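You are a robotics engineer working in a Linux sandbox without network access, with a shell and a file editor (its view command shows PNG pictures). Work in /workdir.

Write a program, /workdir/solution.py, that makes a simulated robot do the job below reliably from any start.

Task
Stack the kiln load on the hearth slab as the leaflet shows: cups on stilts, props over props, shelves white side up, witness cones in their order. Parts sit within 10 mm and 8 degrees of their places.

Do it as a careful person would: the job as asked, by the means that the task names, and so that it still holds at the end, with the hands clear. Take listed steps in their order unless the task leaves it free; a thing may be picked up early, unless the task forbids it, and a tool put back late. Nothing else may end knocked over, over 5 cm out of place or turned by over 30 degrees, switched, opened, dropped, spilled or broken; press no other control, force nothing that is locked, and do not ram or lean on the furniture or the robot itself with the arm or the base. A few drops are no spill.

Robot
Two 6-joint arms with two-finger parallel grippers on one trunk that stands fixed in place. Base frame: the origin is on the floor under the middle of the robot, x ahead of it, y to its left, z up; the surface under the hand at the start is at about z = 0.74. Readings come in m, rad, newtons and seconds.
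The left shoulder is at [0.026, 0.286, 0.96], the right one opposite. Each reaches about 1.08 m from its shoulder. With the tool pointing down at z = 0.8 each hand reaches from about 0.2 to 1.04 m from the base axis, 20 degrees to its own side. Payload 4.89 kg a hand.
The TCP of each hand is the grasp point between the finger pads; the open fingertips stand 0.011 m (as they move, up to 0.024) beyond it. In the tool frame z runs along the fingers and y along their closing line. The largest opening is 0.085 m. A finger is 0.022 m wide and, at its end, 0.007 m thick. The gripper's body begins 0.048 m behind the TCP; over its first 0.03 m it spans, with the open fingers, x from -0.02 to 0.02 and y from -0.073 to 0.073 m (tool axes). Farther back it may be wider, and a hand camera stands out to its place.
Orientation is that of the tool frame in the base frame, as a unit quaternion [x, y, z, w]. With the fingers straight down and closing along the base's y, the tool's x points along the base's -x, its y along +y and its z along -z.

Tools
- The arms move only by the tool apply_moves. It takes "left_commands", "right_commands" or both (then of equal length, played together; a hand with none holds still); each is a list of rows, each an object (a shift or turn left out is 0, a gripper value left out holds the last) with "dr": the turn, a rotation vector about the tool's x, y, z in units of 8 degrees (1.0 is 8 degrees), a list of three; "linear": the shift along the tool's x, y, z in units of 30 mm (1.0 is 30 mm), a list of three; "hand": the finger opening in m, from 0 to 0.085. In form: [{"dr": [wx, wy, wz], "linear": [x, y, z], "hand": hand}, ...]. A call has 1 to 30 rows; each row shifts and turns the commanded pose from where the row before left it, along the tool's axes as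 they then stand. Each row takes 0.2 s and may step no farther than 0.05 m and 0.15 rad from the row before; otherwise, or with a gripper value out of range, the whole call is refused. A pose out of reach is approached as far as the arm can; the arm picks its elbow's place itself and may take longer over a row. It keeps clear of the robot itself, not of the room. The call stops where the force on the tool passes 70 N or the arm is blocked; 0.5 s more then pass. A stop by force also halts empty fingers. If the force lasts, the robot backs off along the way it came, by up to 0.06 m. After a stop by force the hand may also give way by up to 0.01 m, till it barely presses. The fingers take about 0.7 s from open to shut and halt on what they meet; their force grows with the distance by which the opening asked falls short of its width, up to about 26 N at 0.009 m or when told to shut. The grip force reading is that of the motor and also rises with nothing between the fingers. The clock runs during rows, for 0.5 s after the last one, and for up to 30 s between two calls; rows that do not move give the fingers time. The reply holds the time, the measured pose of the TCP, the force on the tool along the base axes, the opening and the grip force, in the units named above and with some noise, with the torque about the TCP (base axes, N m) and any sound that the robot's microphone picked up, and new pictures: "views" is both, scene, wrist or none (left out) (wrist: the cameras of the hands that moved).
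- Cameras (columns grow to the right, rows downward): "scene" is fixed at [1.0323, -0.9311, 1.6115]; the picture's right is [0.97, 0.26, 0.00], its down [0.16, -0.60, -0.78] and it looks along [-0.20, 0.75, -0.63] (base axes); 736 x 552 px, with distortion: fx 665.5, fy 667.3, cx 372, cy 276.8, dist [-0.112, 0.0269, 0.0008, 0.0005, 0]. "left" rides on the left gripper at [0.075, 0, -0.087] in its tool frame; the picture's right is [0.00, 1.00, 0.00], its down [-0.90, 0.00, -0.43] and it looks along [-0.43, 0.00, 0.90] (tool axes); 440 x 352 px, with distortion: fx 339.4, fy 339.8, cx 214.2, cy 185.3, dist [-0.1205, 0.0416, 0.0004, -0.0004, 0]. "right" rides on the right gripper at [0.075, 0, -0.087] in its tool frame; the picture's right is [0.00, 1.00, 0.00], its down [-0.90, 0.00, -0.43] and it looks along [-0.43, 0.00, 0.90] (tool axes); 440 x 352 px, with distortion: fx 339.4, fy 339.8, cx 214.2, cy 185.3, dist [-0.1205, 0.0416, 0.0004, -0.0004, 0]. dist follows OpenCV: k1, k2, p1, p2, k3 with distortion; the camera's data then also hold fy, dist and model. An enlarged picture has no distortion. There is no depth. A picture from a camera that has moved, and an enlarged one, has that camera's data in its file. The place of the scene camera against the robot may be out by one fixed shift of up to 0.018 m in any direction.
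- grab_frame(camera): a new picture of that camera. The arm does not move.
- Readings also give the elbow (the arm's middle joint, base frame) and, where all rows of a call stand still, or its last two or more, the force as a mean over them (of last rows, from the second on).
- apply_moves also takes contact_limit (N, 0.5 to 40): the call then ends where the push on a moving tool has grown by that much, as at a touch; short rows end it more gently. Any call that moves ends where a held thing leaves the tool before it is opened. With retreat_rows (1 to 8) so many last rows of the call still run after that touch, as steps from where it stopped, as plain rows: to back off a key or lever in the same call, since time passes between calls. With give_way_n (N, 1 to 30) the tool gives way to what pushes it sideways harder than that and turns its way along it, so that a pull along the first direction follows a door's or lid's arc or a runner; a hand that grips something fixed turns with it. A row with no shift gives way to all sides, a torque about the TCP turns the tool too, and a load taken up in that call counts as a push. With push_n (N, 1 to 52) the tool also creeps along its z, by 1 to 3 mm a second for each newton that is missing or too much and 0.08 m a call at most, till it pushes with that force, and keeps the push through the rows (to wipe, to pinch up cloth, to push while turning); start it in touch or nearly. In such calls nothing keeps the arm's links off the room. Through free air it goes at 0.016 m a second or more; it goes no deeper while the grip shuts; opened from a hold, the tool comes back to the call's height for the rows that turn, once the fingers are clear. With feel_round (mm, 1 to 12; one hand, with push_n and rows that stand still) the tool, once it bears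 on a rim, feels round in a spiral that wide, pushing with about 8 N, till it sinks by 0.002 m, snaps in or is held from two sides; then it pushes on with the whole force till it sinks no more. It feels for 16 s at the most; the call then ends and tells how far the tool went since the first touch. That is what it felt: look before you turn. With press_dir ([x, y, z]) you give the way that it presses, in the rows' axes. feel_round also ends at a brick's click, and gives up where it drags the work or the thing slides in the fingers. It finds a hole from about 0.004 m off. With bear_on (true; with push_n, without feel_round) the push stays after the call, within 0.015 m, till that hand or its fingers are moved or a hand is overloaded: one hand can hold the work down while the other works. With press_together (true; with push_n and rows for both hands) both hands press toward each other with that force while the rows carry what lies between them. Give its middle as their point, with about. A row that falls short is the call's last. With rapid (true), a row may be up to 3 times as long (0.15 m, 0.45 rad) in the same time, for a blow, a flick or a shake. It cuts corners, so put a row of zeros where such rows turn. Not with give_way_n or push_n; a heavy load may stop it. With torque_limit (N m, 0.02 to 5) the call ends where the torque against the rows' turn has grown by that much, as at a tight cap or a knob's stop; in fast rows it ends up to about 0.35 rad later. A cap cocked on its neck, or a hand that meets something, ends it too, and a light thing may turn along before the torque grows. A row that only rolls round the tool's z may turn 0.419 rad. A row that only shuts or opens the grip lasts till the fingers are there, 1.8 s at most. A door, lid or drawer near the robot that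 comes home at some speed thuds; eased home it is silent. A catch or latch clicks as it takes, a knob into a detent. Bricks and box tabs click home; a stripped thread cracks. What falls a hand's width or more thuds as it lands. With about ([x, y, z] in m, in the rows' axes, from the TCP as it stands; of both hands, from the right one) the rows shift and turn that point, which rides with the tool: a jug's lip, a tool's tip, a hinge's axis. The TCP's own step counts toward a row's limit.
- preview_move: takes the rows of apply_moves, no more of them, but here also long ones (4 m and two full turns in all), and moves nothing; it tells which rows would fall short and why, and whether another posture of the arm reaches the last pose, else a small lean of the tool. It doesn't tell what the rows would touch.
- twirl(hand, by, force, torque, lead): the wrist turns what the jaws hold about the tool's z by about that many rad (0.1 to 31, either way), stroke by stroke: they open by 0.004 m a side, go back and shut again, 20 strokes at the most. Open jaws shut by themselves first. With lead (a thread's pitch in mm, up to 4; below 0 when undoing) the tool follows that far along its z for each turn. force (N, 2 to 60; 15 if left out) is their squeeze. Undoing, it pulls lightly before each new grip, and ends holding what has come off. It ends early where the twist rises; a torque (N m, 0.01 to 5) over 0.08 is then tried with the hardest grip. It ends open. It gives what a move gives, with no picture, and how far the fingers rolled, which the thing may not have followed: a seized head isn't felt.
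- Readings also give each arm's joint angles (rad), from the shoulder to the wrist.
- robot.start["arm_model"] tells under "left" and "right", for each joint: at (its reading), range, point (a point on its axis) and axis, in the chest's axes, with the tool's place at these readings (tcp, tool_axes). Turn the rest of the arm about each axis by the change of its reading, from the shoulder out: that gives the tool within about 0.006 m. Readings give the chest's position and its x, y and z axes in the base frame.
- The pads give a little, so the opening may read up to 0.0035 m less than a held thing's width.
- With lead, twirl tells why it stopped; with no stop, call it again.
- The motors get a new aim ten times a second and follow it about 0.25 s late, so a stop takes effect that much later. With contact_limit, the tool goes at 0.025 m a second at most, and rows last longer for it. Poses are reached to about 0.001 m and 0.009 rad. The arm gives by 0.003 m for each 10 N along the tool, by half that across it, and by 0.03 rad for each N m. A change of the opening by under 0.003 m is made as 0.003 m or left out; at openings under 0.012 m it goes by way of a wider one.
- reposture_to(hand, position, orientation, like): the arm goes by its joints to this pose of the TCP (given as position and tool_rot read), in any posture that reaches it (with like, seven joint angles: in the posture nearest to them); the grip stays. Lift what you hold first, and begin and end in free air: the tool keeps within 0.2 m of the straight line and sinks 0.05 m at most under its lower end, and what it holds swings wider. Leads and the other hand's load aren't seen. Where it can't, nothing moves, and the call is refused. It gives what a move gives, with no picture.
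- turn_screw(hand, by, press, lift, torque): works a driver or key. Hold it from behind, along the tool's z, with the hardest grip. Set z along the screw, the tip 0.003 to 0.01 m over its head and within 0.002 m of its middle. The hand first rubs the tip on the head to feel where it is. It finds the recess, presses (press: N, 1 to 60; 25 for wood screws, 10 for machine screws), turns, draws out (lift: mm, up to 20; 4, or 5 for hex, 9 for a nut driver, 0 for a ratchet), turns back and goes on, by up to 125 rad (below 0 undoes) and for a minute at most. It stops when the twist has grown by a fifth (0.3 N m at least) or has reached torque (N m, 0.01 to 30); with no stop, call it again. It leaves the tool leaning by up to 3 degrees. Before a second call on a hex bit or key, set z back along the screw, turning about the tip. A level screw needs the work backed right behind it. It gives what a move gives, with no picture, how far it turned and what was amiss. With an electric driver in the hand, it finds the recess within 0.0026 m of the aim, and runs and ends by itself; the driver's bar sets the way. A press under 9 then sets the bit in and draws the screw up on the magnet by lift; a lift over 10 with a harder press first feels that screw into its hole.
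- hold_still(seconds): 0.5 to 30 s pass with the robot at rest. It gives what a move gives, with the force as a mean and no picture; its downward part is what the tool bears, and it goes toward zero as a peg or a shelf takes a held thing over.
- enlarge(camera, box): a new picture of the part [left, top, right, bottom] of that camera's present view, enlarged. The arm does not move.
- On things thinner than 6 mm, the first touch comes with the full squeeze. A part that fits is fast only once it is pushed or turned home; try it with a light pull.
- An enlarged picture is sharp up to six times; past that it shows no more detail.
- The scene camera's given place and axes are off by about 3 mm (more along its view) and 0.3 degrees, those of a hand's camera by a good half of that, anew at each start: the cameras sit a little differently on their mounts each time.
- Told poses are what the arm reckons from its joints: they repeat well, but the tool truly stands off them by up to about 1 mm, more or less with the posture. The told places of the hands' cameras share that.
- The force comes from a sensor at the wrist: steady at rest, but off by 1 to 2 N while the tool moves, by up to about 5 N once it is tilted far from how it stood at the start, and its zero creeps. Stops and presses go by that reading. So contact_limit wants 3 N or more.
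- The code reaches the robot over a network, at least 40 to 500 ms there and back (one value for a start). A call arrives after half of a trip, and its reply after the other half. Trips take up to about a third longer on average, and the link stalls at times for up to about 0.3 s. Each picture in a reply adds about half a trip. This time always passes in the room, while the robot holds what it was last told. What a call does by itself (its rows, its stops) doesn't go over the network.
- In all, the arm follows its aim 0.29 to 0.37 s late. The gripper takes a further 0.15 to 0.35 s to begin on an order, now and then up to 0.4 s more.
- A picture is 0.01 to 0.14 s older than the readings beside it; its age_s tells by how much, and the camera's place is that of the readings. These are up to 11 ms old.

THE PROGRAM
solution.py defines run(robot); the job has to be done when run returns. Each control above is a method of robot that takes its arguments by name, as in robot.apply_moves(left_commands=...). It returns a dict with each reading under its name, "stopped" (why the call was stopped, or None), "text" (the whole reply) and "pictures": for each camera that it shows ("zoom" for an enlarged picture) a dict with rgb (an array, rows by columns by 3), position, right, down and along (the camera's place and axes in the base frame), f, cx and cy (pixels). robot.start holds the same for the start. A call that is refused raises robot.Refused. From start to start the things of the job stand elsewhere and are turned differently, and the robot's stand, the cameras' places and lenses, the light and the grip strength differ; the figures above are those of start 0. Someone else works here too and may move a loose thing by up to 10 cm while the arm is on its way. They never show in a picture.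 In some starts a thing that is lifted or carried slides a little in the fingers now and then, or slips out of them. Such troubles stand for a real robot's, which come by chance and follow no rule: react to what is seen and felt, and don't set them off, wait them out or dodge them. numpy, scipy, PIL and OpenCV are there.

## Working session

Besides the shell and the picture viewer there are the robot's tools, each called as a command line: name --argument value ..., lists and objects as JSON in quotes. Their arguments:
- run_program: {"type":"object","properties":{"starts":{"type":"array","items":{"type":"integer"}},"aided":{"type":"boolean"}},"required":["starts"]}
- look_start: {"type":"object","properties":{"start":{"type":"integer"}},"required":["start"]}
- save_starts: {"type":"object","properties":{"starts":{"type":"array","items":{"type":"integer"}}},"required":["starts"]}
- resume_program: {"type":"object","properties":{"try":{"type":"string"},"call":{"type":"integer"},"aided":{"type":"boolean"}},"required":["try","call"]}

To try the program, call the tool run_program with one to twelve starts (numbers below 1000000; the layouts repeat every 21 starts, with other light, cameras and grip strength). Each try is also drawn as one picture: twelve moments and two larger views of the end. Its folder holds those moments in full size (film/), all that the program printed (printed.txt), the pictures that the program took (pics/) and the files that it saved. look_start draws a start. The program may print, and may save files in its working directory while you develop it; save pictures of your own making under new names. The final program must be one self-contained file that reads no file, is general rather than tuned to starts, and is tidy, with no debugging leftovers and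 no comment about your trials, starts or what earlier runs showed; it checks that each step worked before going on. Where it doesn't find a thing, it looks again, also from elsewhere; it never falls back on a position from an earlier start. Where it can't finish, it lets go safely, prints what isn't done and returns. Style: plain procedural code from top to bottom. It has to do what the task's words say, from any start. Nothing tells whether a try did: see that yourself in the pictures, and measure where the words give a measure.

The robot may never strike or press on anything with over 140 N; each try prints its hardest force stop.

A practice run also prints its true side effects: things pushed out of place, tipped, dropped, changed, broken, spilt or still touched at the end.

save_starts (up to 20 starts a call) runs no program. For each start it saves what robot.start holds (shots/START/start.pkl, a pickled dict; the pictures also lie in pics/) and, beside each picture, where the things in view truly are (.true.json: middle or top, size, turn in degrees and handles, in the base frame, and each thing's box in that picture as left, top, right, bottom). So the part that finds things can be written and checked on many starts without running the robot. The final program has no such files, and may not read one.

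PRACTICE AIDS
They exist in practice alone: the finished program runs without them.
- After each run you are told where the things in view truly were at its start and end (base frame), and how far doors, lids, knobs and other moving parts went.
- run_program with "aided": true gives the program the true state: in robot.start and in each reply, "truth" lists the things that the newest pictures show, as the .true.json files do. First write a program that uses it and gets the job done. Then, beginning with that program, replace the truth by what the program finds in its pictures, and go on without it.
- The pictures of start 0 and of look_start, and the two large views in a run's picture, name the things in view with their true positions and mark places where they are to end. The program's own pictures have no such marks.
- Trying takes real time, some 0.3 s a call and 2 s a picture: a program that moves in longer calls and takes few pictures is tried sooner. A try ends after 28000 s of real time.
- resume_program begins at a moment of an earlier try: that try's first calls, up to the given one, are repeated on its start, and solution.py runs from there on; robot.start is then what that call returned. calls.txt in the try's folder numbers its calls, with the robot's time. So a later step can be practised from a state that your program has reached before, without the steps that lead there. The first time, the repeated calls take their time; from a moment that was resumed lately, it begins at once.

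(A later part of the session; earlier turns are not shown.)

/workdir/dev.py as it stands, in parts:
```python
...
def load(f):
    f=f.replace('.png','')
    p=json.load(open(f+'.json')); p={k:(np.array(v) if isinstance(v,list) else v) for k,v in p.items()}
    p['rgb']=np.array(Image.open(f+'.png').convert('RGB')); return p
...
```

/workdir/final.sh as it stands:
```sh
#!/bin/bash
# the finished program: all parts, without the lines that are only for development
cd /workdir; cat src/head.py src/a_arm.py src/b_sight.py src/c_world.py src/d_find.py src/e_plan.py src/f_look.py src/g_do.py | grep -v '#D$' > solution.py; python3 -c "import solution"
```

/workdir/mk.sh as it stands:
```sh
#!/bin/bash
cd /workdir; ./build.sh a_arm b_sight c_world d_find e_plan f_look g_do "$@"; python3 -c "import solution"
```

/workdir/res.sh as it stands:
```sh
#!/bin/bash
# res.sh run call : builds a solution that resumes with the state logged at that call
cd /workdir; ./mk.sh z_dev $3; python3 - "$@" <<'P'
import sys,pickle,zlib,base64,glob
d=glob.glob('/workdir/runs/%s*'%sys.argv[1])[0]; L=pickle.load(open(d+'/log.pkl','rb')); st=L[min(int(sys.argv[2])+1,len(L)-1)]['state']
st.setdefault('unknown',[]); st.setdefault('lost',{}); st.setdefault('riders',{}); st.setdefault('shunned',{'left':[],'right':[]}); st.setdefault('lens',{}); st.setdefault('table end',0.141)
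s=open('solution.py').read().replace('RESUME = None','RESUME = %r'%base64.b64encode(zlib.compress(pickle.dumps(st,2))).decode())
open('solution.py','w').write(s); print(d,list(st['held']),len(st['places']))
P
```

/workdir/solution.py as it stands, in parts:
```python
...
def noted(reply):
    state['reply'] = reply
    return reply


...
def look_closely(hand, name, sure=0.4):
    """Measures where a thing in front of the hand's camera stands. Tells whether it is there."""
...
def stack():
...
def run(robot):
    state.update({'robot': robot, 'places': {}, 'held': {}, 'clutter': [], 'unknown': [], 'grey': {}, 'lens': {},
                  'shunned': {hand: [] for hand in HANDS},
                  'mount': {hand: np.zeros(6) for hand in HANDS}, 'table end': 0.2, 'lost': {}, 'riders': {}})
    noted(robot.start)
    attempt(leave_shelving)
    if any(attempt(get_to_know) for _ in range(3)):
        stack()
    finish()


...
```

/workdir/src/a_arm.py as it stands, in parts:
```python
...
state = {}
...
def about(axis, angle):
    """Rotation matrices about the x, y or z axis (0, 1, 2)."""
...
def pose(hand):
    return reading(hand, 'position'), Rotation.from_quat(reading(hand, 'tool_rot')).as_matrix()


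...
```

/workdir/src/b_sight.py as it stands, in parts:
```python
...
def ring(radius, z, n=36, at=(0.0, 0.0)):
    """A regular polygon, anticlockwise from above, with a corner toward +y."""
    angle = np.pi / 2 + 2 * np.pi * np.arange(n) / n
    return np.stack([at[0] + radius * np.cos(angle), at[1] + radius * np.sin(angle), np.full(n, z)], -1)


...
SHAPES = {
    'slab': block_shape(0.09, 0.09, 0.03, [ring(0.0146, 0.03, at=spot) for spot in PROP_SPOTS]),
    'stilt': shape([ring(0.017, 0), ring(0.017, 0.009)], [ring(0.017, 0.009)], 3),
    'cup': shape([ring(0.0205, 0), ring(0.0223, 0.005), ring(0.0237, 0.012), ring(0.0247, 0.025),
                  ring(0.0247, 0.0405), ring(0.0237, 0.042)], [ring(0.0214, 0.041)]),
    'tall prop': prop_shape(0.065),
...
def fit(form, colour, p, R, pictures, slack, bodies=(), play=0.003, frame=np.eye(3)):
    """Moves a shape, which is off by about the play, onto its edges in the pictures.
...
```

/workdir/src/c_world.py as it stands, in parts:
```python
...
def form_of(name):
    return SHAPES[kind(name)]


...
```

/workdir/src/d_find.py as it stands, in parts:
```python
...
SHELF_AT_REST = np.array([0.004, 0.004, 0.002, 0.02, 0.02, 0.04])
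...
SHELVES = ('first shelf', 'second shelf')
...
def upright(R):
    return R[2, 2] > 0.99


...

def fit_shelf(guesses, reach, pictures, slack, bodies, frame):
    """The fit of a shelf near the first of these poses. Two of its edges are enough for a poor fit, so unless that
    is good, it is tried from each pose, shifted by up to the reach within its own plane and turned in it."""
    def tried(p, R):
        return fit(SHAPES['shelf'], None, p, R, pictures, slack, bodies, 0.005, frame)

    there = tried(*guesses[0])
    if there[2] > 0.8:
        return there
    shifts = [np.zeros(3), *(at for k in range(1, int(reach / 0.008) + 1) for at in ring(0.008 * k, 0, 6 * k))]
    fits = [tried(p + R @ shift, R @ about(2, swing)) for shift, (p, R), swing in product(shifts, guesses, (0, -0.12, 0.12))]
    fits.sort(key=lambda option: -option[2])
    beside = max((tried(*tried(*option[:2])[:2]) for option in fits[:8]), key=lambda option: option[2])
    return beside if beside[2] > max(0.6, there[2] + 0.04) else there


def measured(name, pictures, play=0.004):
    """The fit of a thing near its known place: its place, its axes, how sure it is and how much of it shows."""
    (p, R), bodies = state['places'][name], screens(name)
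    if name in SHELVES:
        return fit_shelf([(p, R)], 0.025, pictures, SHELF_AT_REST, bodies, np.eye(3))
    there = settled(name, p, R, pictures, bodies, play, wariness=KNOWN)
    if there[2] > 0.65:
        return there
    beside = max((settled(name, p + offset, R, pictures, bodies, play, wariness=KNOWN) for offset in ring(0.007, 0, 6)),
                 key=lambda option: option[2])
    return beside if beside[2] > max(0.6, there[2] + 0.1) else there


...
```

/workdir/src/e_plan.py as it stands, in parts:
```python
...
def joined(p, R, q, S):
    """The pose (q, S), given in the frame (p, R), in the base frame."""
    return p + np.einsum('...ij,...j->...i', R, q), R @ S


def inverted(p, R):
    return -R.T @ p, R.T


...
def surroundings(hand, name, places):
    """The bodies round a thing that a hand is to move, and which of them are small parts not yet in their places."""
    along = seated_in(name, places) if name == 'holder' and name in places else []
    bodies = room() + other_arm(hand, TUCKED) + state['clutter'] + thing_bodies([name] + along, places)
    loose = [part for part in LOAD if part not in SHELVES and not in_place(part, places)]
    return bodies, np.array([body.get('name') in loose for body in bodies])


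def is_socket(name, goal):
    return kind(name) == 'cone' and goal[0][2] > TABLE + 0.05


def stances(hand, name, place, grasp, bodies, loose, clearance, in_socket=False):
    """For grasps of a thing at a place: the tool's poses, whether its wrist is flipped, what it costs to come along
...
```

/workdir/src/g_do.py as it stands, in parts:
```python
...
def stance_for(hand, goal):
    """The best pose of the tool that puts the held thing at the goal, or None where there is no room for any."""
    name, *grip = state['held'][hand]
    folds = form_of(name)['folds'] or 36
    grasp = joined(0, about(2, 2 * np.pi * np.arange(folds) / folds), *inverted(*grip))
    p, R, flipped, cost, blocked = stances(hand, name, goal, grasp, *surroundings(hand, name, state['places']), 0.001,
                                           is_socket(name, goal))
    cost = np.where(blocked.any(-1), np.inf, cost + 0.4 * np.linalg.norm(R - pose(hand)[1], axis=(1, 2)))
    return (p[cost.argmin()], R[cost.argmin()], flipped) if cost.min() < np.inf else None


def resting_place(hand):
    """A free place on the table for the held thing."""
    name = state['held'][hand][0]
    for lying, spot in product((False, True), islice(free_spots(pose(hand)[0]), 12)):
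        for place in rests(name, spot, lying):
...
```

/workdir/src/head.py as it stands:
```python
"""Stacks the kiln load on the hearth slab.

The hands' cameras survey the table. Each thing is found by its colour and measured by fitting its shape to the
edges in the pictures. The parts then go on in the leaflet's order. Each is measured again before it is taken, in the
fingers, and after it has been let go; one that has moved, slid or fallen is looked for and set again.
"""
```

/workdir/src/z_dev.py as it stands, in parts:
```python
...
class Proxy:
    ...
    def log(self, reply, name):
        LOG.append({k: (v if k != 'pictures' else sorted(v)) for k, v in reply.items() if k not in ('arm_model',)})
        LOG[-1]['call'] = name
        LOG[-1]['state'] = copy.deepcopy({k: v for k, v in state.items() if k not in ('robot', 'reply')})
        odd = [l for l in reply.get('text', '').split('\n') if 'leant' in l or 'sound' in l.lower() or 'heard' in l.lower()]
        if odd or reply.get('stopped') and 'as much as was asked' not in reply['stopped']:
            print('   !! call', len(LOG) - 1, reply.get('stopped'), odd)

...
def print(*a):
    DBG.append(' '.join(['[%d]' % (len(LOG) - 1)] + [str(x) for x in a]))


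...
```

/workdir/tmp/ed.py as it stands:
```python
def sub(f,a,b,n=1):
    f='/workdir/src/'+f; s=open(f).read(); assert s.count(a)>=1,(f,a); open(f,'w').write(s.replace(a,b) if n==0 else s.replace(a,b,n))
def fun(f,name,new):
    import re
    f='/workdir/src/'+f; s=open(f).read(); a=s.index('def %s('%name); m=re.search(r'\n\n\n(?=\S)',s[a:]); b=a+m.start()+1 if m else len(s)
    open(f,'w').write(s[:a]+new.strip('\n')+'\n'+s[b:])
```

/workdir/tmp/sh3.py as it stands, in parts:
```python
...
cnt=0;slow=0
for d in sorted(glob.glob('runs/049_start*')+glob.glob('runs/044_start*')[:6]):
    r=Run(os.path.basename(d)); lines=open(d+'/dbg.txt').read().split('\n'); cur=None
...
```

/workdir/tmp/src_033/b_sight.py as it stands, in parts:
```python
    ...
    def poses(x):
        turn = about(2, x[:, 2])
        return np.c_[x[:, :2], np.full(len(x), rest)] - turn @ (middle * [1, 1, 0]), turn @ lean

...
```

```bash
cd /workdir && sed -i "s/glob.glob('runs\/049_start\*')+glob.glob('runs\/044_start\*')\[:6\]/glob.glob('runs\/049_start*')/" tmp/sh3.py && (timeout 1500 python3 -u -c "exec(open('tmp/sh3.py').read())" > tmp/sh3.out 2>&1 &) ; sleep 400; cat tmp/sh3.out
```

```text
049_start143 109 fir   again 0 z828 q 0.92->0.92 vis 0.91 0.0s [-1.9 -2.5  2.9] -> [-1.9 -2.5  2.9]
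049_start143 236 sec   again 0 z827 q 0.78->0.87 vis 0.77 2.3s [ 0.4 -0.8  0.7] -> [ 9.8  3.7 -8.3]
049_start193 66 fir    looked z826 q 0.71->0.98 vis 0.01 19.7s [0.5 0.6 0.5] -> [19.4  6.6 -8.7]
049_start193 66 sec    looked z826 q 0.00->0.83 vis 0.02 42.6s [-1.2  0.6  0.2] -> [ 20.2   8.7 -14.2]
049_start193 136 sec    looked z826 q 0.73->0.91 vis 0.06 7.8s [-1.8 -1.7  0.8] -> [23.1  9.6 -8. ]
049_start193 139 fir   again 0 z827 q 0.77->0.88 vis 0.41 3.3s [-1.2  0.7 -1.3] -> [ 5.4  2.  -1.9]
049_start193 270 sec   look 0. z826 q 0.76->0.87 vis 0.68 2.2s [-2.6  0.3  1. ] -> [10.5  3.5 -4.4]
049_start193 271 sec   again 0 z827 q 0.72->0.89 vis 0.67 2.3s [-2.8  0.5  0.5] -> [ 8.3  3.2 -3.6]
049_start246 107 sec    looked z827 q 0.65->0.83 vis 0.02 7.9s [ 0.7 -1.3  0.7] -> [ 15.9   8.3 -19. ]
049_start246 255 sec   look 0. z894 q 0.63->0.87 vis 1.00 2.5s [-11.8 -12.3   1. ] -> [ 1.  -0.4  1.1]
049_start246 272 sec    looked z894 q 0.47->0.78 vis 1.00 7.8s [ -9.7 -10.3   1.4] -> [ 1.2 -0.2  1.4]
049_start247 144 sec    looked z827 q 0.62->0.69 vis 0.26 9.0s [ 0.4 -3.4  1.2] -> [-0.8 -2.1  0.5]
049_start247 146 fir   look 0. z828 q 0.74->0.88 vis 0.44 2.6s [ 0.3 -0.6  0.4] -> [ 9.3  3.4 -2.9]
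049_start247 147 fir   again 0 z826 q 0.74->0.88 vis 0.41 3.0s [ 0.7 -0.2 -1.7] -> [ 6.5  2.7 -2. ]
049_start249 106 sec    looked z826 q 0.00->0.84 vis 0.13 7.6s [ 0.8 -1.9 -0.4] -> [ -5.2 -14.7  15. ]
049_start249 109 fir   again 0 z827 q 0.87->0.87 vis 0.89 0.0s [-1.  -3.4  3.1] -> [-1.  -3.4  3.1]
049_start249 237 sec   look 0. z826 q 0.89->0.89 vis 0.71 0.0s [-0.7 -4.   0.4] -> [-0.7 -4.   0.4]
049_start251 245 sec   look 0. z826 q 0.77->0.92 vis 0.58 2.2s [ 0.6 -1.5 -0.4] -> [10.4  8.7 -3.9]
049_start251 246 sec   again 0 z826 q 0.77->0.91 vis 0.55 2.4s [ 0.7 -0.7 -0.6] -> [ 8.5  7.3 -2.7]
049_start253 109 sec    looked z826 q 0.50->0.83 vis 0.01 8.2s [ 0.2  0.4 -0.3] -> [  2.2   3.2 -24. ]
049_start253 240 sec   look 0. z826 q 0.73->0.85 vis 0.67 2.2s [-1.3 -2.3 -0.2] -> [ 7.9  6.5 -4.2]
049_start253 241 sec   again 0 z825 q 0.71->0.89 vis 0.67 2.3s [-0.7 -1.7 -0.3] -> [ 7.3  5.9 -3.9]
049_start254 107 sec    looked z827 q 0.00->0.83 vis 0.01 8.7s [ 0.4 -0.8  0.7] -> [  4.9   4.2 -13.2]
```

```bash
cd /workdir && pkill -f sh3.py; python3 - <<'E'
exec(open('tmp/ed.py').read())
fun('d_find.py','fit_shelf','''def fit_shelf(guesses, reach, pictures, slack, bodies, frame):
    """The fit of a level shelf near the first of these poses. Two edges make a fair fit even where the shelf has slid
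    along them, so unless it is good, it is tried from each pose, shifted by up to the reach and turned."""
    def tried(p, R):
        return fit(SHAPES['shelf'], None, p, R, pictures, slack, bodies, 0.005, frame)

    def found(option):
        return option[2] * option[3]

    there = tried(*guesses[0])
    if there[2] > 0.8 or there[3] < 0.6:
        return there
    shifts = [np.zeros(3), *(at for k in range(1, int(reach / 0.008) + 1) for at in ring(0.008 * k, 0, 6 * k))]
    starts = product(shifts, guesses, about(2, [0.0, -0.12, 0.12]))
    fits = sorted((tried(p + R @ shift, R @ swing) for shift, (p, R), swing in starts), key=found)
    beside = max((tried(*tried(*option[:2])[:2]) for option in fits[-8:]), key=found)
    return beside if beside[2] > 0.6 and found(beside) > found(there) + 0.04 else there
''')
sub('d_find.py','''    if name in SHELVES:
        return fit_shelf([(p, R)], 0.025, pictures, SHELF_AT_REST, bodies, np.eye(3))
''','''    if name in SHELVES and upright(R):
        return fit_shelf([(p, R)], 0.025, pictures, SHELF_AT_REST, bodies, np.eye(3))
    if name in SHELVES:
        return fit(form_of(name), None, p, R, pictures, SHELF_AT_REST, bodies, play)
''')
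sub('g_do.py','''    """The best pose of the tool that puts the held thing at the goal, or None where there is no room for any."""
    name, *grip = state['held'][hand]
    folds = form_of(name)['folds'] or 36
    grasp = joined(0, about(2, 2 * np.pi * np.arange(folds) / folds), *inverted(*grip))
    p, R, flipped, cost, blocked = stances(hand, name, goal, grasp, *surroundings(hand, name, state['places']), 0.001,
                                           is_socket(name, goal))
    cost = np.where(blocked.any(-1), np.inf, cost + 0.4 * np.linalg.norm(R - pose(hand)[1], axis=(1, 2)))
    return (p[cost.argmin()], R[cost.argmin()], flipped) if cost.min() < np.inf else None
''','''    """The best pose of the tool that puts the held thing at the goal, or None where there is no room for any.
    A shelf can be put nowhere else, so it may go a few millimetres aside."""
    name, *grip = state['held'][hand]
    folds = form_of(name)['folds'] or 36
    grasp = joined(0, about(2, 2 * np.pi * np.arange(folds) / folds), *inverted(*grip))
    near = surroundings(hand, name, state['places'])
    for aside in [0.0, *ring(0.002, 0, 8), *ring(0.004, 0, 8)] if name in SHELVES else [0.0]:
        p, R, flipped, cost, blocked = stances(hand, name, (goal[0] + aside, goal[1]), grasp, *near, 0.001,
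                                               is_socket(name, goal))
        cost = np.where(blocked.any(-1), np.inf, cost + 0.4 * np.linalg.norm(R - pose(hand)[1], axis=(1, 2)))
        if cost.min() < np.inf:
            return p[cost.argmin()], R[cost.argmin()], flipped
    return None
''')
E
./mk.sh z_dev; timeout 560 python3 -u -c "exec(open('tmp/sh3.py').read())" > tmp/sh3.out 2>&1; cat tmp/sh3.out
```

```text
049_start143 107 fir    looked z826 q 0.76->0.76 vis 0.84 0.1s [ 0.2 -2.2  1.6] -> [ 0.2 -2.2  1.6]
049_start143 107 sec    looked z826 q 0.69->0.69 vis 0.44 0.1s [ 0.4 -2.4  0.3] -> [ 0.4 -2.4  0.3]
049_start143 108 fir   look 0. z826 q 0.90->0.90 vis 0.91 0.0s [-0.9 -2.1  2.3] -> [-0.9 -2.1  2.3]
049_start143 109 fir   again 0 z828 q 0.92->0.92 vis 0.91 0.0s [-1.9 -2.5  2.9] -> [-1.9 -2.5  2.9]
049_start143 234 sec    looked z826 q 0.71->0.71 vis 0.53 0.1s [ 0.1 -2.3  1.1] -> [ 0.1 -2.3  1.1]
049_start143 235 sec   look 0. z826 q 0.84->0.84 vis 0.75 0.0s [-0.1 -1.   1.5] -> [-0.1 -1.   1.5]
049_start143 236 sec   again 0 z827 q 0.78->0.78 vis 0.74 0.0s [ 0.4 -0.8  0.7] -> [ 0.4 -0.8  0.7]
049_start193 66 fir    looked z826 q 0.71->0.71 vis 0.06 0.1s [0.5 0.6 0.5] -> [0.5 0.6 0.5]
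049_start193 136 fir    looked z826 q 0.58->0.58 vis 0.47 0.1s [-0.9  0.   0.7] -> [-1.   0.1  0.9]
049_start193 136 sec    looked z826 q 0.73->0.73 vis 0.34 0.1s [-1.8 -1.7  0.8] -> [-1.8 -1.7  0.7]
049_start193 137 fir   look 0. z826 q 0.82->0.82 vis 0.74 0.0s [-3.5 -0.2  1.4] -> [-3.6 -0.2  1.4]
049_start193 138 fir   look 0. z827 q 0.80->0.77 vis 0.42 0.0s [-1.6  0.4  0.5] -> [-1.7  0.4  0.5]
049_start193 139 fir   again 0 z827 q 0.77->0.78 vis 0.38 0.0s [-1.2  0.7 -1.3] -> [-1.3  0.7 -1.4]
049_start193 269 sec    looked z826 q 0.62->0.61 vis 0.40 0.1s [-2.4 -0.2  0.3] -> [-2.4 -0.2  0.3]
049_start193 270 sec   look 0. z826 q 0.76->0.76 vis 0.64 0.0s [-2.6  0.3  1. ] -> [-2.7  0.3  1. ]
049_start193 271 sec   again 0 z827 q 0.72->0.73 vis 0.63 0.0s [-2.8  0.5  0.5] -> [-2.8  0.6  0.5]
049_start243 106 fir    looked z828 q 0.84->0.84 vis 0.32 0.1s [-1.1 -2.1  1.9] -> [-1.1 -2.1  1.9]
049_start243 108 fir   look 0. z828 q 0.94->0.94 vis 1.00 0.0s [-0.3 -1.8  1.2] -> [-0.3 -1.8  1.2]
049_start243 109 fir   again 0 z827 q 0.95->0.95 vis 0.85 0.0s [-0.6 -2.2  1.5] -> [-0.6 -2.2  1.5]
049_start243 236 sec    looked z828 q 0.84->0.85 vis 0.26 0.1s [ 0.5 -0.5  2.1] -> [ 0.5 -0.6  2.1]
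049_start243 237 sec   look 0. z828 q 0.90->0.90 vis 0.63 0.0s [ 0.3 -0.8  1.2] -> [ 0.3 -0.8  1.2]
049_start243 238 sec   again 0 z827 q 0.87->0.87 vis 0.61 0.0s [ 0.7 -0.4  0.6] -> [ 0.6 -0.4  0.6]
049_start246 107 fir    looked z826 q 0.84->0.83 vis 0.47 0.1s [ 2.6 -0.8 -0.2] -> [ 2.6 -0.8 -0.2]
049_start246 107 sec    looked z827 q 0.65->0.65 vis 0.18 0.1s [ 0.7 -1.3  0.7] -> [ 0.7 -1.3  0.7]
049_start246 108 fir   look 0. z826 q 0.91->0.91 vis 0.57 0.0s [-0.1 -1.9  0.7] -> [-0.1 -1.9  0.7]
049_start246 109 fir   again 0 z827 q 0.90->0.90 vis 0.59 0.0s [ 0.3 -0.5  1.2] -> [ 0.3 -0.5  1.2]
049_start246 238 sec    looked z827 q 0.83->0.83 vis 0.31 0.1s [ 1.2 -1.5  0.5] -> [ 1.2 -1.5  0.5]
049_start246 240 sec   look 0. z827 q 0.92->0.92 vis 1.00 0.0s [ 0.8 -1.7  0.4] -> [ 0.8 -1.7  0.4]
049_start246 241 sec   again 0 z826 q 0.91->0.91 vis 0.87 0.0s [ 0.5 -1.6  0.9] -> [ 0.5 -1.6  0.9]
049_start246 255 sec   look 0. z894 q 0.63->0.87 vis 1.00 2.8s [-11.8 -12.3   1. ] -> [ 1.  -0.4  1.1]
049_start246 272 sec    looked z894 q 0.47->0.78 vis 1.00 8.4s [ -9.7 -10.3   1.4] -> [ 1.2 -0.2  1.4]
049_start247 144 fir    looked z827 q 0.65->0.65 vis 0.39 0.1s [ 0.6 -2.8  2.3] -> [ 0.6 -2.7  2.3]
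049_start247 144 sec    looked z827 q 0.62->0.61 vis 0.25 0.1s [ 0.4 -3.4  1.2] -> [ 0.6 -3.6  1.3]
049_start247 145 fir   look 0. z827 q 0.80->0.80 vis 0.72 0.0s [-2.1 -2.2  1.6] -> [-2.1 -2.2  1.6]
049_start247 146 fir   look 0. z828 q 0.74->0.74 vis 0.41 0.0s [ 0.3 -0.6  0.4] -> [ 0.3 -0.6  0.4]
049_start247 147 fir   again 0 z826 q 0.74->0.86 vis 0.39 0.0s [ 0.7 -0.2 -1.7] -> [ 5.3  2.1 -2.6]
049_start249 106 fir    looked z826 q 0.82->0.82 vis 0.38 0.1s [-0.4 -1.3  1.2] -> [-0.4 -1.3  1.2]
049_start249 108 fir   look 0. z826 q 0.81->0.81 vis 1.00 0.0s [ 0.3 -1.6  0.9] -> [ 0.3 -1.6  0.9]
049_start249 109 fir   again 0 z827 q 0.87->0.87 vis 0.89 0.0s [-1.  -3.4  3.1] -> [-1.  -3.4  3.1]
049_start249 235 sec    looked z826 q 0.78->0.78 vis 0.31 0.1s [-1.2 -1.6  0.1] -> [-1.2 -1.6  0.1]
049_start249 237 sec   look 0. z826 q 0.89->0.89 vis 0.71 0.0s [-0.7 -4.   0.4] -> [-0.7 -4.1  0.4]
049_start249 238 sec   again 0 z826 q 0.87->0.87 vis 0.69 0.0s [-0.6 -2.9 -0.2] -> [-0.6 -2.8 -0.2]
049_start251 118 fir    looked z825 q 0.83->0.83 vis 0.42 0.1s [ 0.6 -0.9  1. ] -> [ 0.6 -0.9  1.1]
049_start251 118 sec    looked z826 q 0.92->0.92 vis 0.16 0.1s [ 0.3 -1.6 -0.1] -> [ 0.3 -1.6 -0.1]
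049_start251 119 fir   look 0. z825 q 0.90->0.90 vis 0.60 0.0s [-0.5 -1.9  0.5] -> [-0.5 -1.9  0.5]
049_start251 120 fir   again 0 z827 q 0.89->0.89 vis 0.58 0.0s [-0.6 -2.1  0.7] -> [-0.6 -2.2  0.7]
049_start251 244 sec    looked z826 q 0.79->0.79 vis 0.32 0.1s [ 0.5 -1.   0. ] -> [ 0.5 -1.   0. ]
049_start251 245 sec   look 0. z826 q 0.77->0.76 vis 0.53 0.0s [ 0.6 -1.5 -0.4] -> [ 0.6 -1.6 -0.4]
049_start251 246 sec   again 0 z826 q 0.77->0.77 vis 0.51 0.0s [ 0.7 -0.7 -0.6] -> [ 0.7 -0.7 -0.6]
049_start253 109 fir    looked z826 q 0.69->0.69 vis 0.45 0.1s [-0.9 -0.2  0. ] -> [-0.9 -0.2  0. ]
049_start253 109 sec    looked z826 q 0.50->0.50 vis 0.00 0.1s [ 0.2  0.4 -0.3] -> [ 0.2  0.4 -0.3]
049_start253 111 fir   look 0. z826 q 0.88->0.88 vis 1.00 0.0s [-1.3 -0.1  0.2] -> [-1.3 -0.1  0.2]
049_start253 112 fir   again 0 z826 q 0.87->0.87 vis 0.94 0.0s [-2.2 -0.9  1.9] -> [-2.2 -0.9  1.9]
049_start253 239 sec    looked z826 q 0.69->0.69 vis 0.32 0.1s [-0.8 -1.2 -0.4] -> [-0.8 -1.2 -0.4]
049_start253 240 sec   look 0. z826 q 0.73->0.73 vis 0.63 0.0s [-1.3 -2.3 -0.2] -> [-1.3 -2.3 -0.5]
049_start253 241 sec   again 0 z825 q 0.71->0.71 vis 0.63 0.0s [-0.7 -1.7 -0.3] -> [-0.8 -1.8 -0.2]
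049_start253 247 sec    looked z826 q 0.79->0.78 vis 0.89 0.1s [-1.7 -0.9  0.3] -> [-1.7 -0.9  0.3]
049_start253 248 sec   look 0. z826 q 0.89->0.89 vis 1.00 0.0s [-2.  -1.   0.3] -> [-2.  -1.   0.3]
049_start253 249 sec   again 0 z826 q 0.88->0.88 vis 0.87 0.0s [-2.8 -1.7  1.7] -> [-2.8 -1.8  1.7]
049_start254 107 fir    looked z828 q 0.77->0.77 vis 0.35 0.1s [-0.6 -0.6  1.6] -> [-0.6 -0.6  1.7]
049_start254 124 fir   look 0. z828 q 0.87->0.87 vis 0.62 0.0s [-1.2 -2.2  1. ] -> [-1.2 -2.2  1. ]
049_start254 125 fir   again 0 z827 q 0.81->0.81 vis 0.62 0.0s [-0.7 -1.6 -0.1] -> [-0.8 -1.6 -0. ]
049_start254 248 sec    looked z827 q 0.75->0.75 vis 0.28 0.1s [ 0.5 -1.2  1.4] -> [ 0.5 -1.2  1.4]
049_start254 250 sec   look 0. z827 q 0.94->0.94 vis 0.96 0.0s [ 0.2 -1.2  0.5] -> [ 0.2 -1.2  0.5]
049_start254 251 sec   again 0 z827 q 0.94->0.94 vis 0.85 0.0s [ 0.1 -1.2  0.5] -> [ 0.1 -1.2  0.5]
049_start254 257 sec    looked z826 q 0.79->0.79 vis 0.89 0.1s [-0.7  0.   0.5] -> [-0.7  0.   0.5]
049_start254 258 sec   look 0. z826 q 0.94->0.94 vis 0.43 0.0s [ 7.1  7.5 -1.7] -> [ 7.1  7.5 -1.7]
049_start254 259 sec   again 0 z824 q 0.92->0.92 vis 0.60 0.0s [ 7.9  8.8 -2.4] -> [ 7.9  8.8 -2.4]
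049_start257 118 fir    looked z827 q 0.85->0.85 vis 0.55 0.1s [-1.6 -1.   1. ] -> [-1.6 -1.   1. ]
049_start257 118 sec    looked z827 q 0.96->0.95 vis 0.01 0.1s [-2.2 -0.8  1.4] -> [-2.2 -0.8  1.4]
049_start257 133 fir   look 0. z827 q 0.96->0.96 vis 0.95 0.0s [-3.5 -2.7  1.7] -> [-3.5 -2.7  1.7]
049_start257 134 fir   again 0 z828 q 0.97->0.97 vis 0.82 0.0s [-3.7 -3.1  2.5] -> [-3.7 -3.1  2.5]
049_start257 260 sec    looked z827 q 0.79->0.79 vis 0.32 0.1s [-1.7 -0.9  1.2] -> [-1.7 -0.9  1.2]
049_start257 262 sec   look 0. z827 q 0.93->0.93 vis 1.00 0.0s [-2.1 -1.5  0.7] -> [-2.1 -1.5  0.7]
049_start257 263 sec   again 0 z827 q 0.91->0.91 vis 0.86 0.0s [-2.2 -1.9  0.9] -> [-2.2 -1.9  1. ]
124 23
```

```bash
cd /workdir && ./res.sh 049_start246 247; ls runs/049_start246; sed -n '243,258p' runs/049_start246/calls.txt | cut -c1-150
```

```text
/workdir/runs/049_start246 ['right'] 19
calls.txt
dbg.txt
film
film.png
log.pkl
pics
printed.txt
solution.py
243 658.0 s apply_moves
244 660.0 s apply_moves
245 669.4 s apply_moves
246 671.9 s apply_moves
247 673.4 s reposture_to
248 677.1 s apply_moves
249 681.4 s apply_moves
250 683.2 s apply_moves
251 685.4 s apply_moves
252 687.0 s apply_moves
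253 689.1 s apply_moves
254 691.1 s apply_moves
255 691.2 s grab_frame
256 696.0 s apply_moves
257 699.3 s apply_moves
258 700.8 s reposture_to
```

resume_program --try "049_start246" --call 247 --aided true

```text
start 246: the program ran to its end; ended at 778 s after 27 calls; force stops 0; side effects: none; picture: runs/050_start246/film.png
truly, at the start (base frame, m): hearth slab middle [0.807, 0.013, 0.755], turned -45.0 degrees; tall kiln prop middle [0.633, -0.116, 0.772], turned 50.0 degrees; short kiln prop middle [0.739, -0.163, 0.765], turned 155.0 degrees; tall kiln prop middle [0.552, 0.259, 0.772], turned 50.0 degrees; short kiln prop middle [0.646, 0.138, 0.765], turned 107.0 degrees; tall kiln prop middle [0.583, 0.125, 0.772], turned 9.0 degrees; short kiln prop middle [0.618, 0.294, 0.765], turned 143.0 degrees; kiln stilt middle [0.76, 0.159, 0.746], turned -167.0 degrees; chalky espresso cup middle [0.508, 0.085, 0.761], turned -14.0 degrees; kiln stilt middle [0.573, 0.047, 0.746], turned 57.0 degrees; chalky espresso cup middle [0.703, 0.421, 0.761], turned 154.0 degrees; kiln shelf middle [1.022, -0.121, 0.826], turned 135.0 degrees; kiln shelf middle [1.053, -0.157, 0.826], turned 135.0 degrees; cone holder middle [0.603, -0.042, 0.746], turned 103.0 degrees; witness cone middle [0.939, -0.186, 0.76], turned 128.0 degrees; witness cone middle [0.87, -0.332, 0.76], turned 178.0 degrees
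truly, at the end (base frame, m): hearth slab middle [0.807, 0.013, 0.755], turned -45.0 degrees; tall kiln prop middle [0.808, -0.072, 0.802], turned 54.0 degrees; short kiln prop middle [0.808, -0.073, 0.869], turned 151.0 degrees; tall kiln prop middle [0.722, 0.012, 0.802], turned 61.0 degrees; short kiln prop middle [0.723, 0.012, 0.869], turned 142.0 degrees; kiln stilt middle [0.844, -0.012, 0.776], turned -166.0 degrees; chalky espresso cup middle [0.845, -0.013, 0.804], turned 149.0 degrees; kiln shelf middle [0.809, 0.013, 0.839], turned -135.0 degrees; kiln shelf middle [0.808, 0.013, 0.898], turned -135.0 degrees; cone holder middle [0.799, 0.005, 0.85], turned -46.0 degrees; terracotta salt dish middle [0.799, 0.006, 0.914], turned -112.0 degrees
[26] The load is stacked.
```

```bash
cd /workdir && ./res.sh 049_start246 254 && python3 - <<'E'
s=open('solution.py').read()
s=s.replace("            noted(robot.start)\n            stack()","            noted(robot.start)\n            look_closely('left','second shelf')\n            stack()")
open('solution.py','w').write(s)
E
```

```text
/workdir/runs/049_start246 [] 20
```

resume_program --try "049_start246" --call 254 --aided true

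```text
start 246: the program ran to its end; ended at 794 s after 34 calls; force stops 0; side effects: none; picture: runs/051_start246/film.png
truly, at the start (base frame, m): hearth slab middle [0.807, 0.013, 0.755], turned -45.0 degrees; tall kiln prop middle [0.633, -0.116, 0.772], turned 50.0 degrees; short kiln prop middle [0.739, -0.163, 0.765], turned 155.0 degrees; tall kiln prop middle [0.552, 0.259, 0.772], turned 50.0 degrees; short kiln prop middle [0.646, 0.138, 0.765], turned 107.0 degrees; tall kiln prop middle [0.583, 0.125, 0.772], turned 9.0 degrees; short kiln prop middle [0.618, 0.294, 0.765], turned 143.0 degrees; kiln stilt middle [0.76, 0.159, 0.746], turned -167.0 degrees; chalky espresso cup middle [0.508, 0.085, 0.761], turned -14.0 degrees; kiln stilt middle [0.573, 0.047, 0.746], turned 57.0 degrees; chalky espresso cup middle [0.703, 0.421, 0.761], turned 154.0 degrees; kiln shelf middle [1.022, -0.121, 0.826], turned 135.0 degrees; kiln shelf middle [1.053, -0.157, 0.826], turned 135.0 degrees; cone holder middle [0.603, -0.042, 0.746], turned 103.0 degrees; witness cone middle [0.939, -0.186, 0.76], turned 128.0 degrees; witness cone middle [0.87, -0.332, 0.76], turned 178.0 degrees
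truly, at the end (base frame, m): hearth slab middle [0.807, 0.013, 0.755], turned -45.0 degrees; tall kiln prop middle [0.808, -0.072, 0.802], turned 54.0 degrees; short kiln prop middle [0.808, -0.073, 0.869], turned 151.0 degrees; tall kiln prop middle [0.722, 0.012, 0.802], turned 61.0 degrees; short kiln prop middle [0.723, 0.012, 0.869], turned 142.0 degrees; kiln stilt middle [0.844, -0.012, 0.776], turned -166.0 degrees; chalky espresso cup middle [0.845, -0.013, 0.804], turned 149.0 degrees; kiln shelf middle [0.809, 0.013, 0.839], turned -135.0 degrees; kiln shelf middle [0.807, 0.015, 0.898], turned -134.0 degrees; cone holder middle [0.799, 0.005, 0.85], turned -46.0 degrees; terracotta salt dish middle [0.799, 0.006, 0.914], turned -112.0 degrees
[33] The load is stacked.
```

```bash
cd /workdir && cat runs/051_start246/dbg.txt | cut -c1-160; ./res.sh 049_start247 155
```

```text
[1]   look 0.83 [10.6  8.1  0.7] [-0.1 -0.3 -2.3]
[1] second shelf right 0.5 tilt 90  
[3]   look 0.81 [ 1.1  2.3 -0.7] [ 0.4 -0.1  1.1]
[4]   again 0.85 [-0.1  3.8  0.1]
[6]   grip 8.8 43.3 [ 0.1 -0.7 -0.2]
[9]   held 0.91 True [ 2.3 -0.  -2.7] [ 0.   1.6 -0. ] open 8.8
[12]   down 0.1 [0.7 0.2] [-0.1 -0.7  0.7]
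[15]   look 0.86 [-0.2  0.6  0.1] [-0.4 -0.1 -0.1]
[15]   off [-1.   1.   0.1] 90.5
[15] dish right 0.5 tilt 12  
[19]   look 0.91 [ 0.1 -0.1  0. ] [-0. -0.  0.]
[20]   again 0.84 [ 0.4 -0.1  0. ]
[22]   grip 57.1 25.8 [-0.3  0.6  0.4]
[24]   held 0.79 False [-0.4 -0.2 -0.4] [ 0.  -0.7 -0. ] open 57.1
[27]   down 0.1 [ 0.  -0.1] [ 0.  -0.5  0.8]
[29]   look 0.88 [ 0.1 -0.3  0. ] [-0. -0.  0.]
[29]   off [ 0.2 -0.1  0. ] 150.2
[32]    looked 0 []
[33] The load is stacked.
[34] cpu 24.7
/workdir/runs/049_start247 ['right'] 19
```

resume_program --try "049_start247" --call 155 --aided true

```text
start 247: the program ran to its end; ended at 950 s after 163 calls; force stops 0; side effects: none; picture: runs/052_start247/film.png
truly, at the start (base frame, m): hearth slab middle [0.751, 0.006, 0.755], turned -135.0 degrees; tall kiln prop middle [0.627, 0.302, 0.772], turned 139.0 degrees; short kiln prop middle [0.659, 0.367, 0.765], turned -138.0 degrees; tall kiln prop middle [0.776, 0.377, 0.772], turned 140.0 degrees; short kiln prop middle [0.619, 0.071, 0.765], turned -124.0 degrees; tall kiln prop middle [0.644, 0.252, 0.772], turned -113.0 degrees; short kiln prop middle [0.492, 0.117, 0.765], turned 101.0 degrees; kiln stilt middle [0.612, 0.195, 0.746], turned 149.0 degrees; chalky espresso cup middle [0.542, -0.099, 0.761], turned 33.0 degrees; kiln stilt middle [0.593, 0.128, 0.746], turned -61.0 degrees; chalky espresso cup middle [0.713, 0.203, 0.761], turned -152.0 degrees; kiln shelf middle [1.032, -0.14, 0.826], turned 0.0 degrees; kiln shelf middle [1.056, -0.181, 0.826], turned 0.0 degrees; cone holder middle [0.702, -0.214, 0.746], turned -42.0 degrees; witness cone middle [0.817, -0.212, 0.76], turned 38.0 degrees; witness cone middle [0.761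, -0.152, 0.76], turned 71.0 degrees
truly, at the end (base frame, m): hearth slab middle [0.751, 0.006, 0.755], turned -135.0 degrees; tall kiln prop middle [0.667, 0.006, 0.802], turned 142.0 degrees; short kiln prop middle [0.753, 0.09, 0.869], turned -135.0 degrees; tall kiln prop middle [0.793, -0.038, 0.802], turned 132.0 degrees; short kiln prop middle [0.794, -0.038, 0.869], turned -127.0 degrees; tall kiln prop middle [0.752, 0.091, 0.802], turned -113.0 degrees; short kiln prop middle [0.666, 0.007, 0.869], turned 100.0 degrees; kiln stilt middle [0.725, -0.03, 0.776], turned -16.0 degrees; chalky espresso cup middle [0.725, -0.03, 0.804], turned -147.0 degrees; kiln shelf middle [0.753, 0.006, 0.839], turned -135.0 degrees; kiln shelf middle [0.753, 0.006, 0.898], turned -136.0 degrees; cone holder middle [0.745, 0.015, 0.85], turned -138.0 degrees; witness cone middle [0.726, -0.001, 0.868], turned -17.0 degrees; terracotta salt dish middle [0.745, 0.009, 0.914], turned 24.0 degrees
[147] Trouble: the right arm fell short
[162] The load is stacked.
```

```bash
cd /workdir && sed -n '1,8p' runs/052_start247/dbg.txt | cut -c1-160; grep -n -B8 -A16 'fell short' runs/052_start247/dbg.txt | cut -c1-200; python3 - <<'E'
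import pickle
L=pickle.load(open('/workdir/runs/052_start247/log.pkl','rb'))
for n in range(140,152): print(n,L[n]['call'],L[n].get('t'),L[n].get('right_position'),L[n].get('right_joint angles'),L[n].get('text','')[:200].replace('\n',' | ') if n in(146,147) else '')
E
```

```text
[2]   held 0.86 False [ 0.4 -0.   0.2] [-0. -0.  0.] open 9.2
[5]   down 1.1 [0.6 0.2] [-2.4  2.2 -4.3]
[8]   look 0.84 [-0.2 -0.1  0.6] [-0.3 -0.4  0.2]
[8]   off [-0.4  0.4  0.6] -179.9
[8] holder right 1.4 tilt 12  
[13]   look 0.91 [-0.7  0.4  0. ] [ 0.   0.  -0.2]
[14]   again 0.86 [0.1 0.1 0. ]
[16]   grip 26.9 23.1 [ 0.5 -0.4  0.1]
82-[126]   look 0.74 [-0.7  0.5 -0.4] [ 0.3  0.2 -0.4]
83-[127]   again 0.74 [ 1.6  1.4 -1.2]
84-[129]   grip 9.2 23.6 [ 0.2  0.3 -0. ]
85-[135]   held 0.86 True [-3.3  0.   0.2] [ 0. -1. -0.] open 9.2
86-[138]   down 1.3 [ 0.6 -0.3] [-2.5  1.5 -2.9]
87-[141]   look 0.85 [0.8 0.1 0.3] [-0.4 -0.1  0.1]
88-[141]   off [-0.9  1.4  0.3] 179.9
89-[141] dish right 0.9 tilt 35  
90:[147] Trouble: the right arm fell short
91-[147] dish right 0.9 tilt 35  
92-[148]   look 0.71 [-1.   2.8  0. ] [ 0. -0.  0.]
93-[149]   again 0.66 [-0.3 -0.   0. ]
94-[151]   grip 57.5 13.8 [-0.5 -0.6  0. ]
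95-[153]   held 0.52 False [ 0.1 -0.3 -0.3] [-0.   1.1  0. ] open 57.5
96-[156]   down 0.3 [ 0.5 -0.6] [ 0.4 -2.8  2.5]
97-[158]   look 0.65 [ 0.6 -0.3 -0. ] [-0. -0. -0.]
98-[158]   off [-0.1  1.3 -0. ] -179.9
99-[161]    looked 0 []
100-[162] The load is stacked.
101-[163] cpu 64.9
140 apply_moves 874.9 [0.6298, -0.0459, 0.8998] [0.538, 0.574, 0.0, 1.934, 0.934, -2.018, -1.571] 
141 grab_frame None None None 
142 apply_moves 880.4 [0.6299, -0.0459, 0.8998] [0.538, 0.576, 0.0, 1.932, 0.934, -2.019, -1.571] 
143 apply_moves 884.5 [0.6796, -0.0548, 1.0982] [0.0, 0.447, 0.0, 1.503, 0.38, -0.3, -1.576] 
144 reposture_to 886.1 [0.5375, -0.0552, 1.098] [-0.002, 0.443, 0.0, 1.508, 0.393, 0.295, -1.56] 
145 apply_moves 893.7 [0.9413, -0.0416, 0.8361] [0.127, 1.203, 0.0, 0.637, 2.091, 1.004, 2.028] 
146 apply_moves 894.6 [0.9404, -0.042, 0.8222] [0.127, 1.215, 0.0, 0.649, 2.114, 1.004, 2.028] t: 894.6 | left_position: [0.132, 0.2571, 1.1594] | left_tool_rot: [-0.001, 1.0, 0.0, 0.001] | left_force: [0.4, 0.1, -0.5] | left_ft_torque: [-0.01, 0.08, 0.01] | left_opening: 0.0847 | left_grip_force: 0.0 | left
147 apply_moves 896.2 [0.9403, -0.0419, 0.8222] [0.127, 1.215, 0.0, 0.649, 2.114, 1.005, 2.03] t: 896.2 | left_position: [0.132, 0.257, 1.1594] | left_tool_rot: [-0.001, 1.0, 0.0, 0.001] | left_force: [0.2, 0.0, -0.5] | left_mean force: [0.01, 0.13, -0.54] | left_ft_torque: [0.01, 0.04, 0.01] | left_openin
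148 apply_moves 903.9 [0.9409, -0.0461, 0.8244] [0.124, 1.201, 0.0, 0.674, 2.138, 1.011, -1.103] 
149 apply_moves 906.0 [0.9431, -0.0328, 0.8084] [0.138, 1.246, 0.0, 0.625, 2.136, 1.012, -1.096] 
150 apply_moves 909.1 [0.9504, -0.0051, 0.7672] [0.168, 1.367, 0.0, 0.489, 2.143, 1.023, -1.052] 
151 apply_moves 911.2 [0.9512, -0.0048, 0.7675] [0.168, 1.37, 0.0, 0.482, 2.142, 1.023, -1.052] 
```

```bash
cd /workdir && python3 - <<'E'
import pickle
L=pickle.load(open('/workdir/runs/052_start247/log.pkl','rb'))
for n in (145,146,147): print(n,[l for l in L[n]['text'].split('\n') if not l.startswith(('left_','chest','right_j','right_f','right_el'))])
print(L[148]['state']['shunned'])
E
```

```text
145 ['t: 893.7', 'right_position: [0.9413, -0.0416, 0.8361]', 'right_tool_rot: [0.755, 0.582, 0.237, -0.188]', 'right_opening: 0.0728', 'right_grip_force: 0.1', "right joints allow a turn about the tool's z of: [0.873, -5.061]"]
146 ['t: 894.6', 'right_position: [0.9404, -0.042, 0.8222]', 'right_tool_rot: [0.755, 0.582, 0.237, -0.188]', 'right_opening: 0.0731', 'right_grip_force: 0.0', "right joints allow a turn about the tool's z of: [0.873, -5.061]"]
147 ['t: 896.2', 'right_position: [0.9403, -0.0419, 0.8222]', 'right_tool_rot: [0.756, 0.581, 0.237, -0.187]', 'right_mean force: [0.73, -2.1, 1.54]', 'right_opening: 0.0728', 'right_grip_force: 0.2', "right joints allow a turn about the tool's z of: [0.873, -5.061]"]
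{'right': [(array([ 0.94099222, -0.04660468,  0.82453216]), array([[ 2.14990722e-01,  9.64944176e-01,  1.50538124e-01],
       [ 7.90435994e-01, -2.62455211e-01,  5.53469242e-01],
       [ 5.73576436e-01, -5.89620949e-12, -8.19152044e-01]])), (array([ 0.95152988, -0.00786184,  0.76719151]), array([[ 2.14990722e-01,  9.64944176e-01,  1.50538124e-01],
       [ 7.90435994e-01, -2.62455211e-01,  5.53469242e-01],
       [ 5.73576436e-01, -5.89639296e-12, -8.19152044e-01]]))], 'left': []}
```

```bash
cd /workdir && ./final.sh && awk 'length>120' solution.py; cp solution.py tmp/final_v2.py; ./mk.sh z_dev
```

```text
(no output)
```

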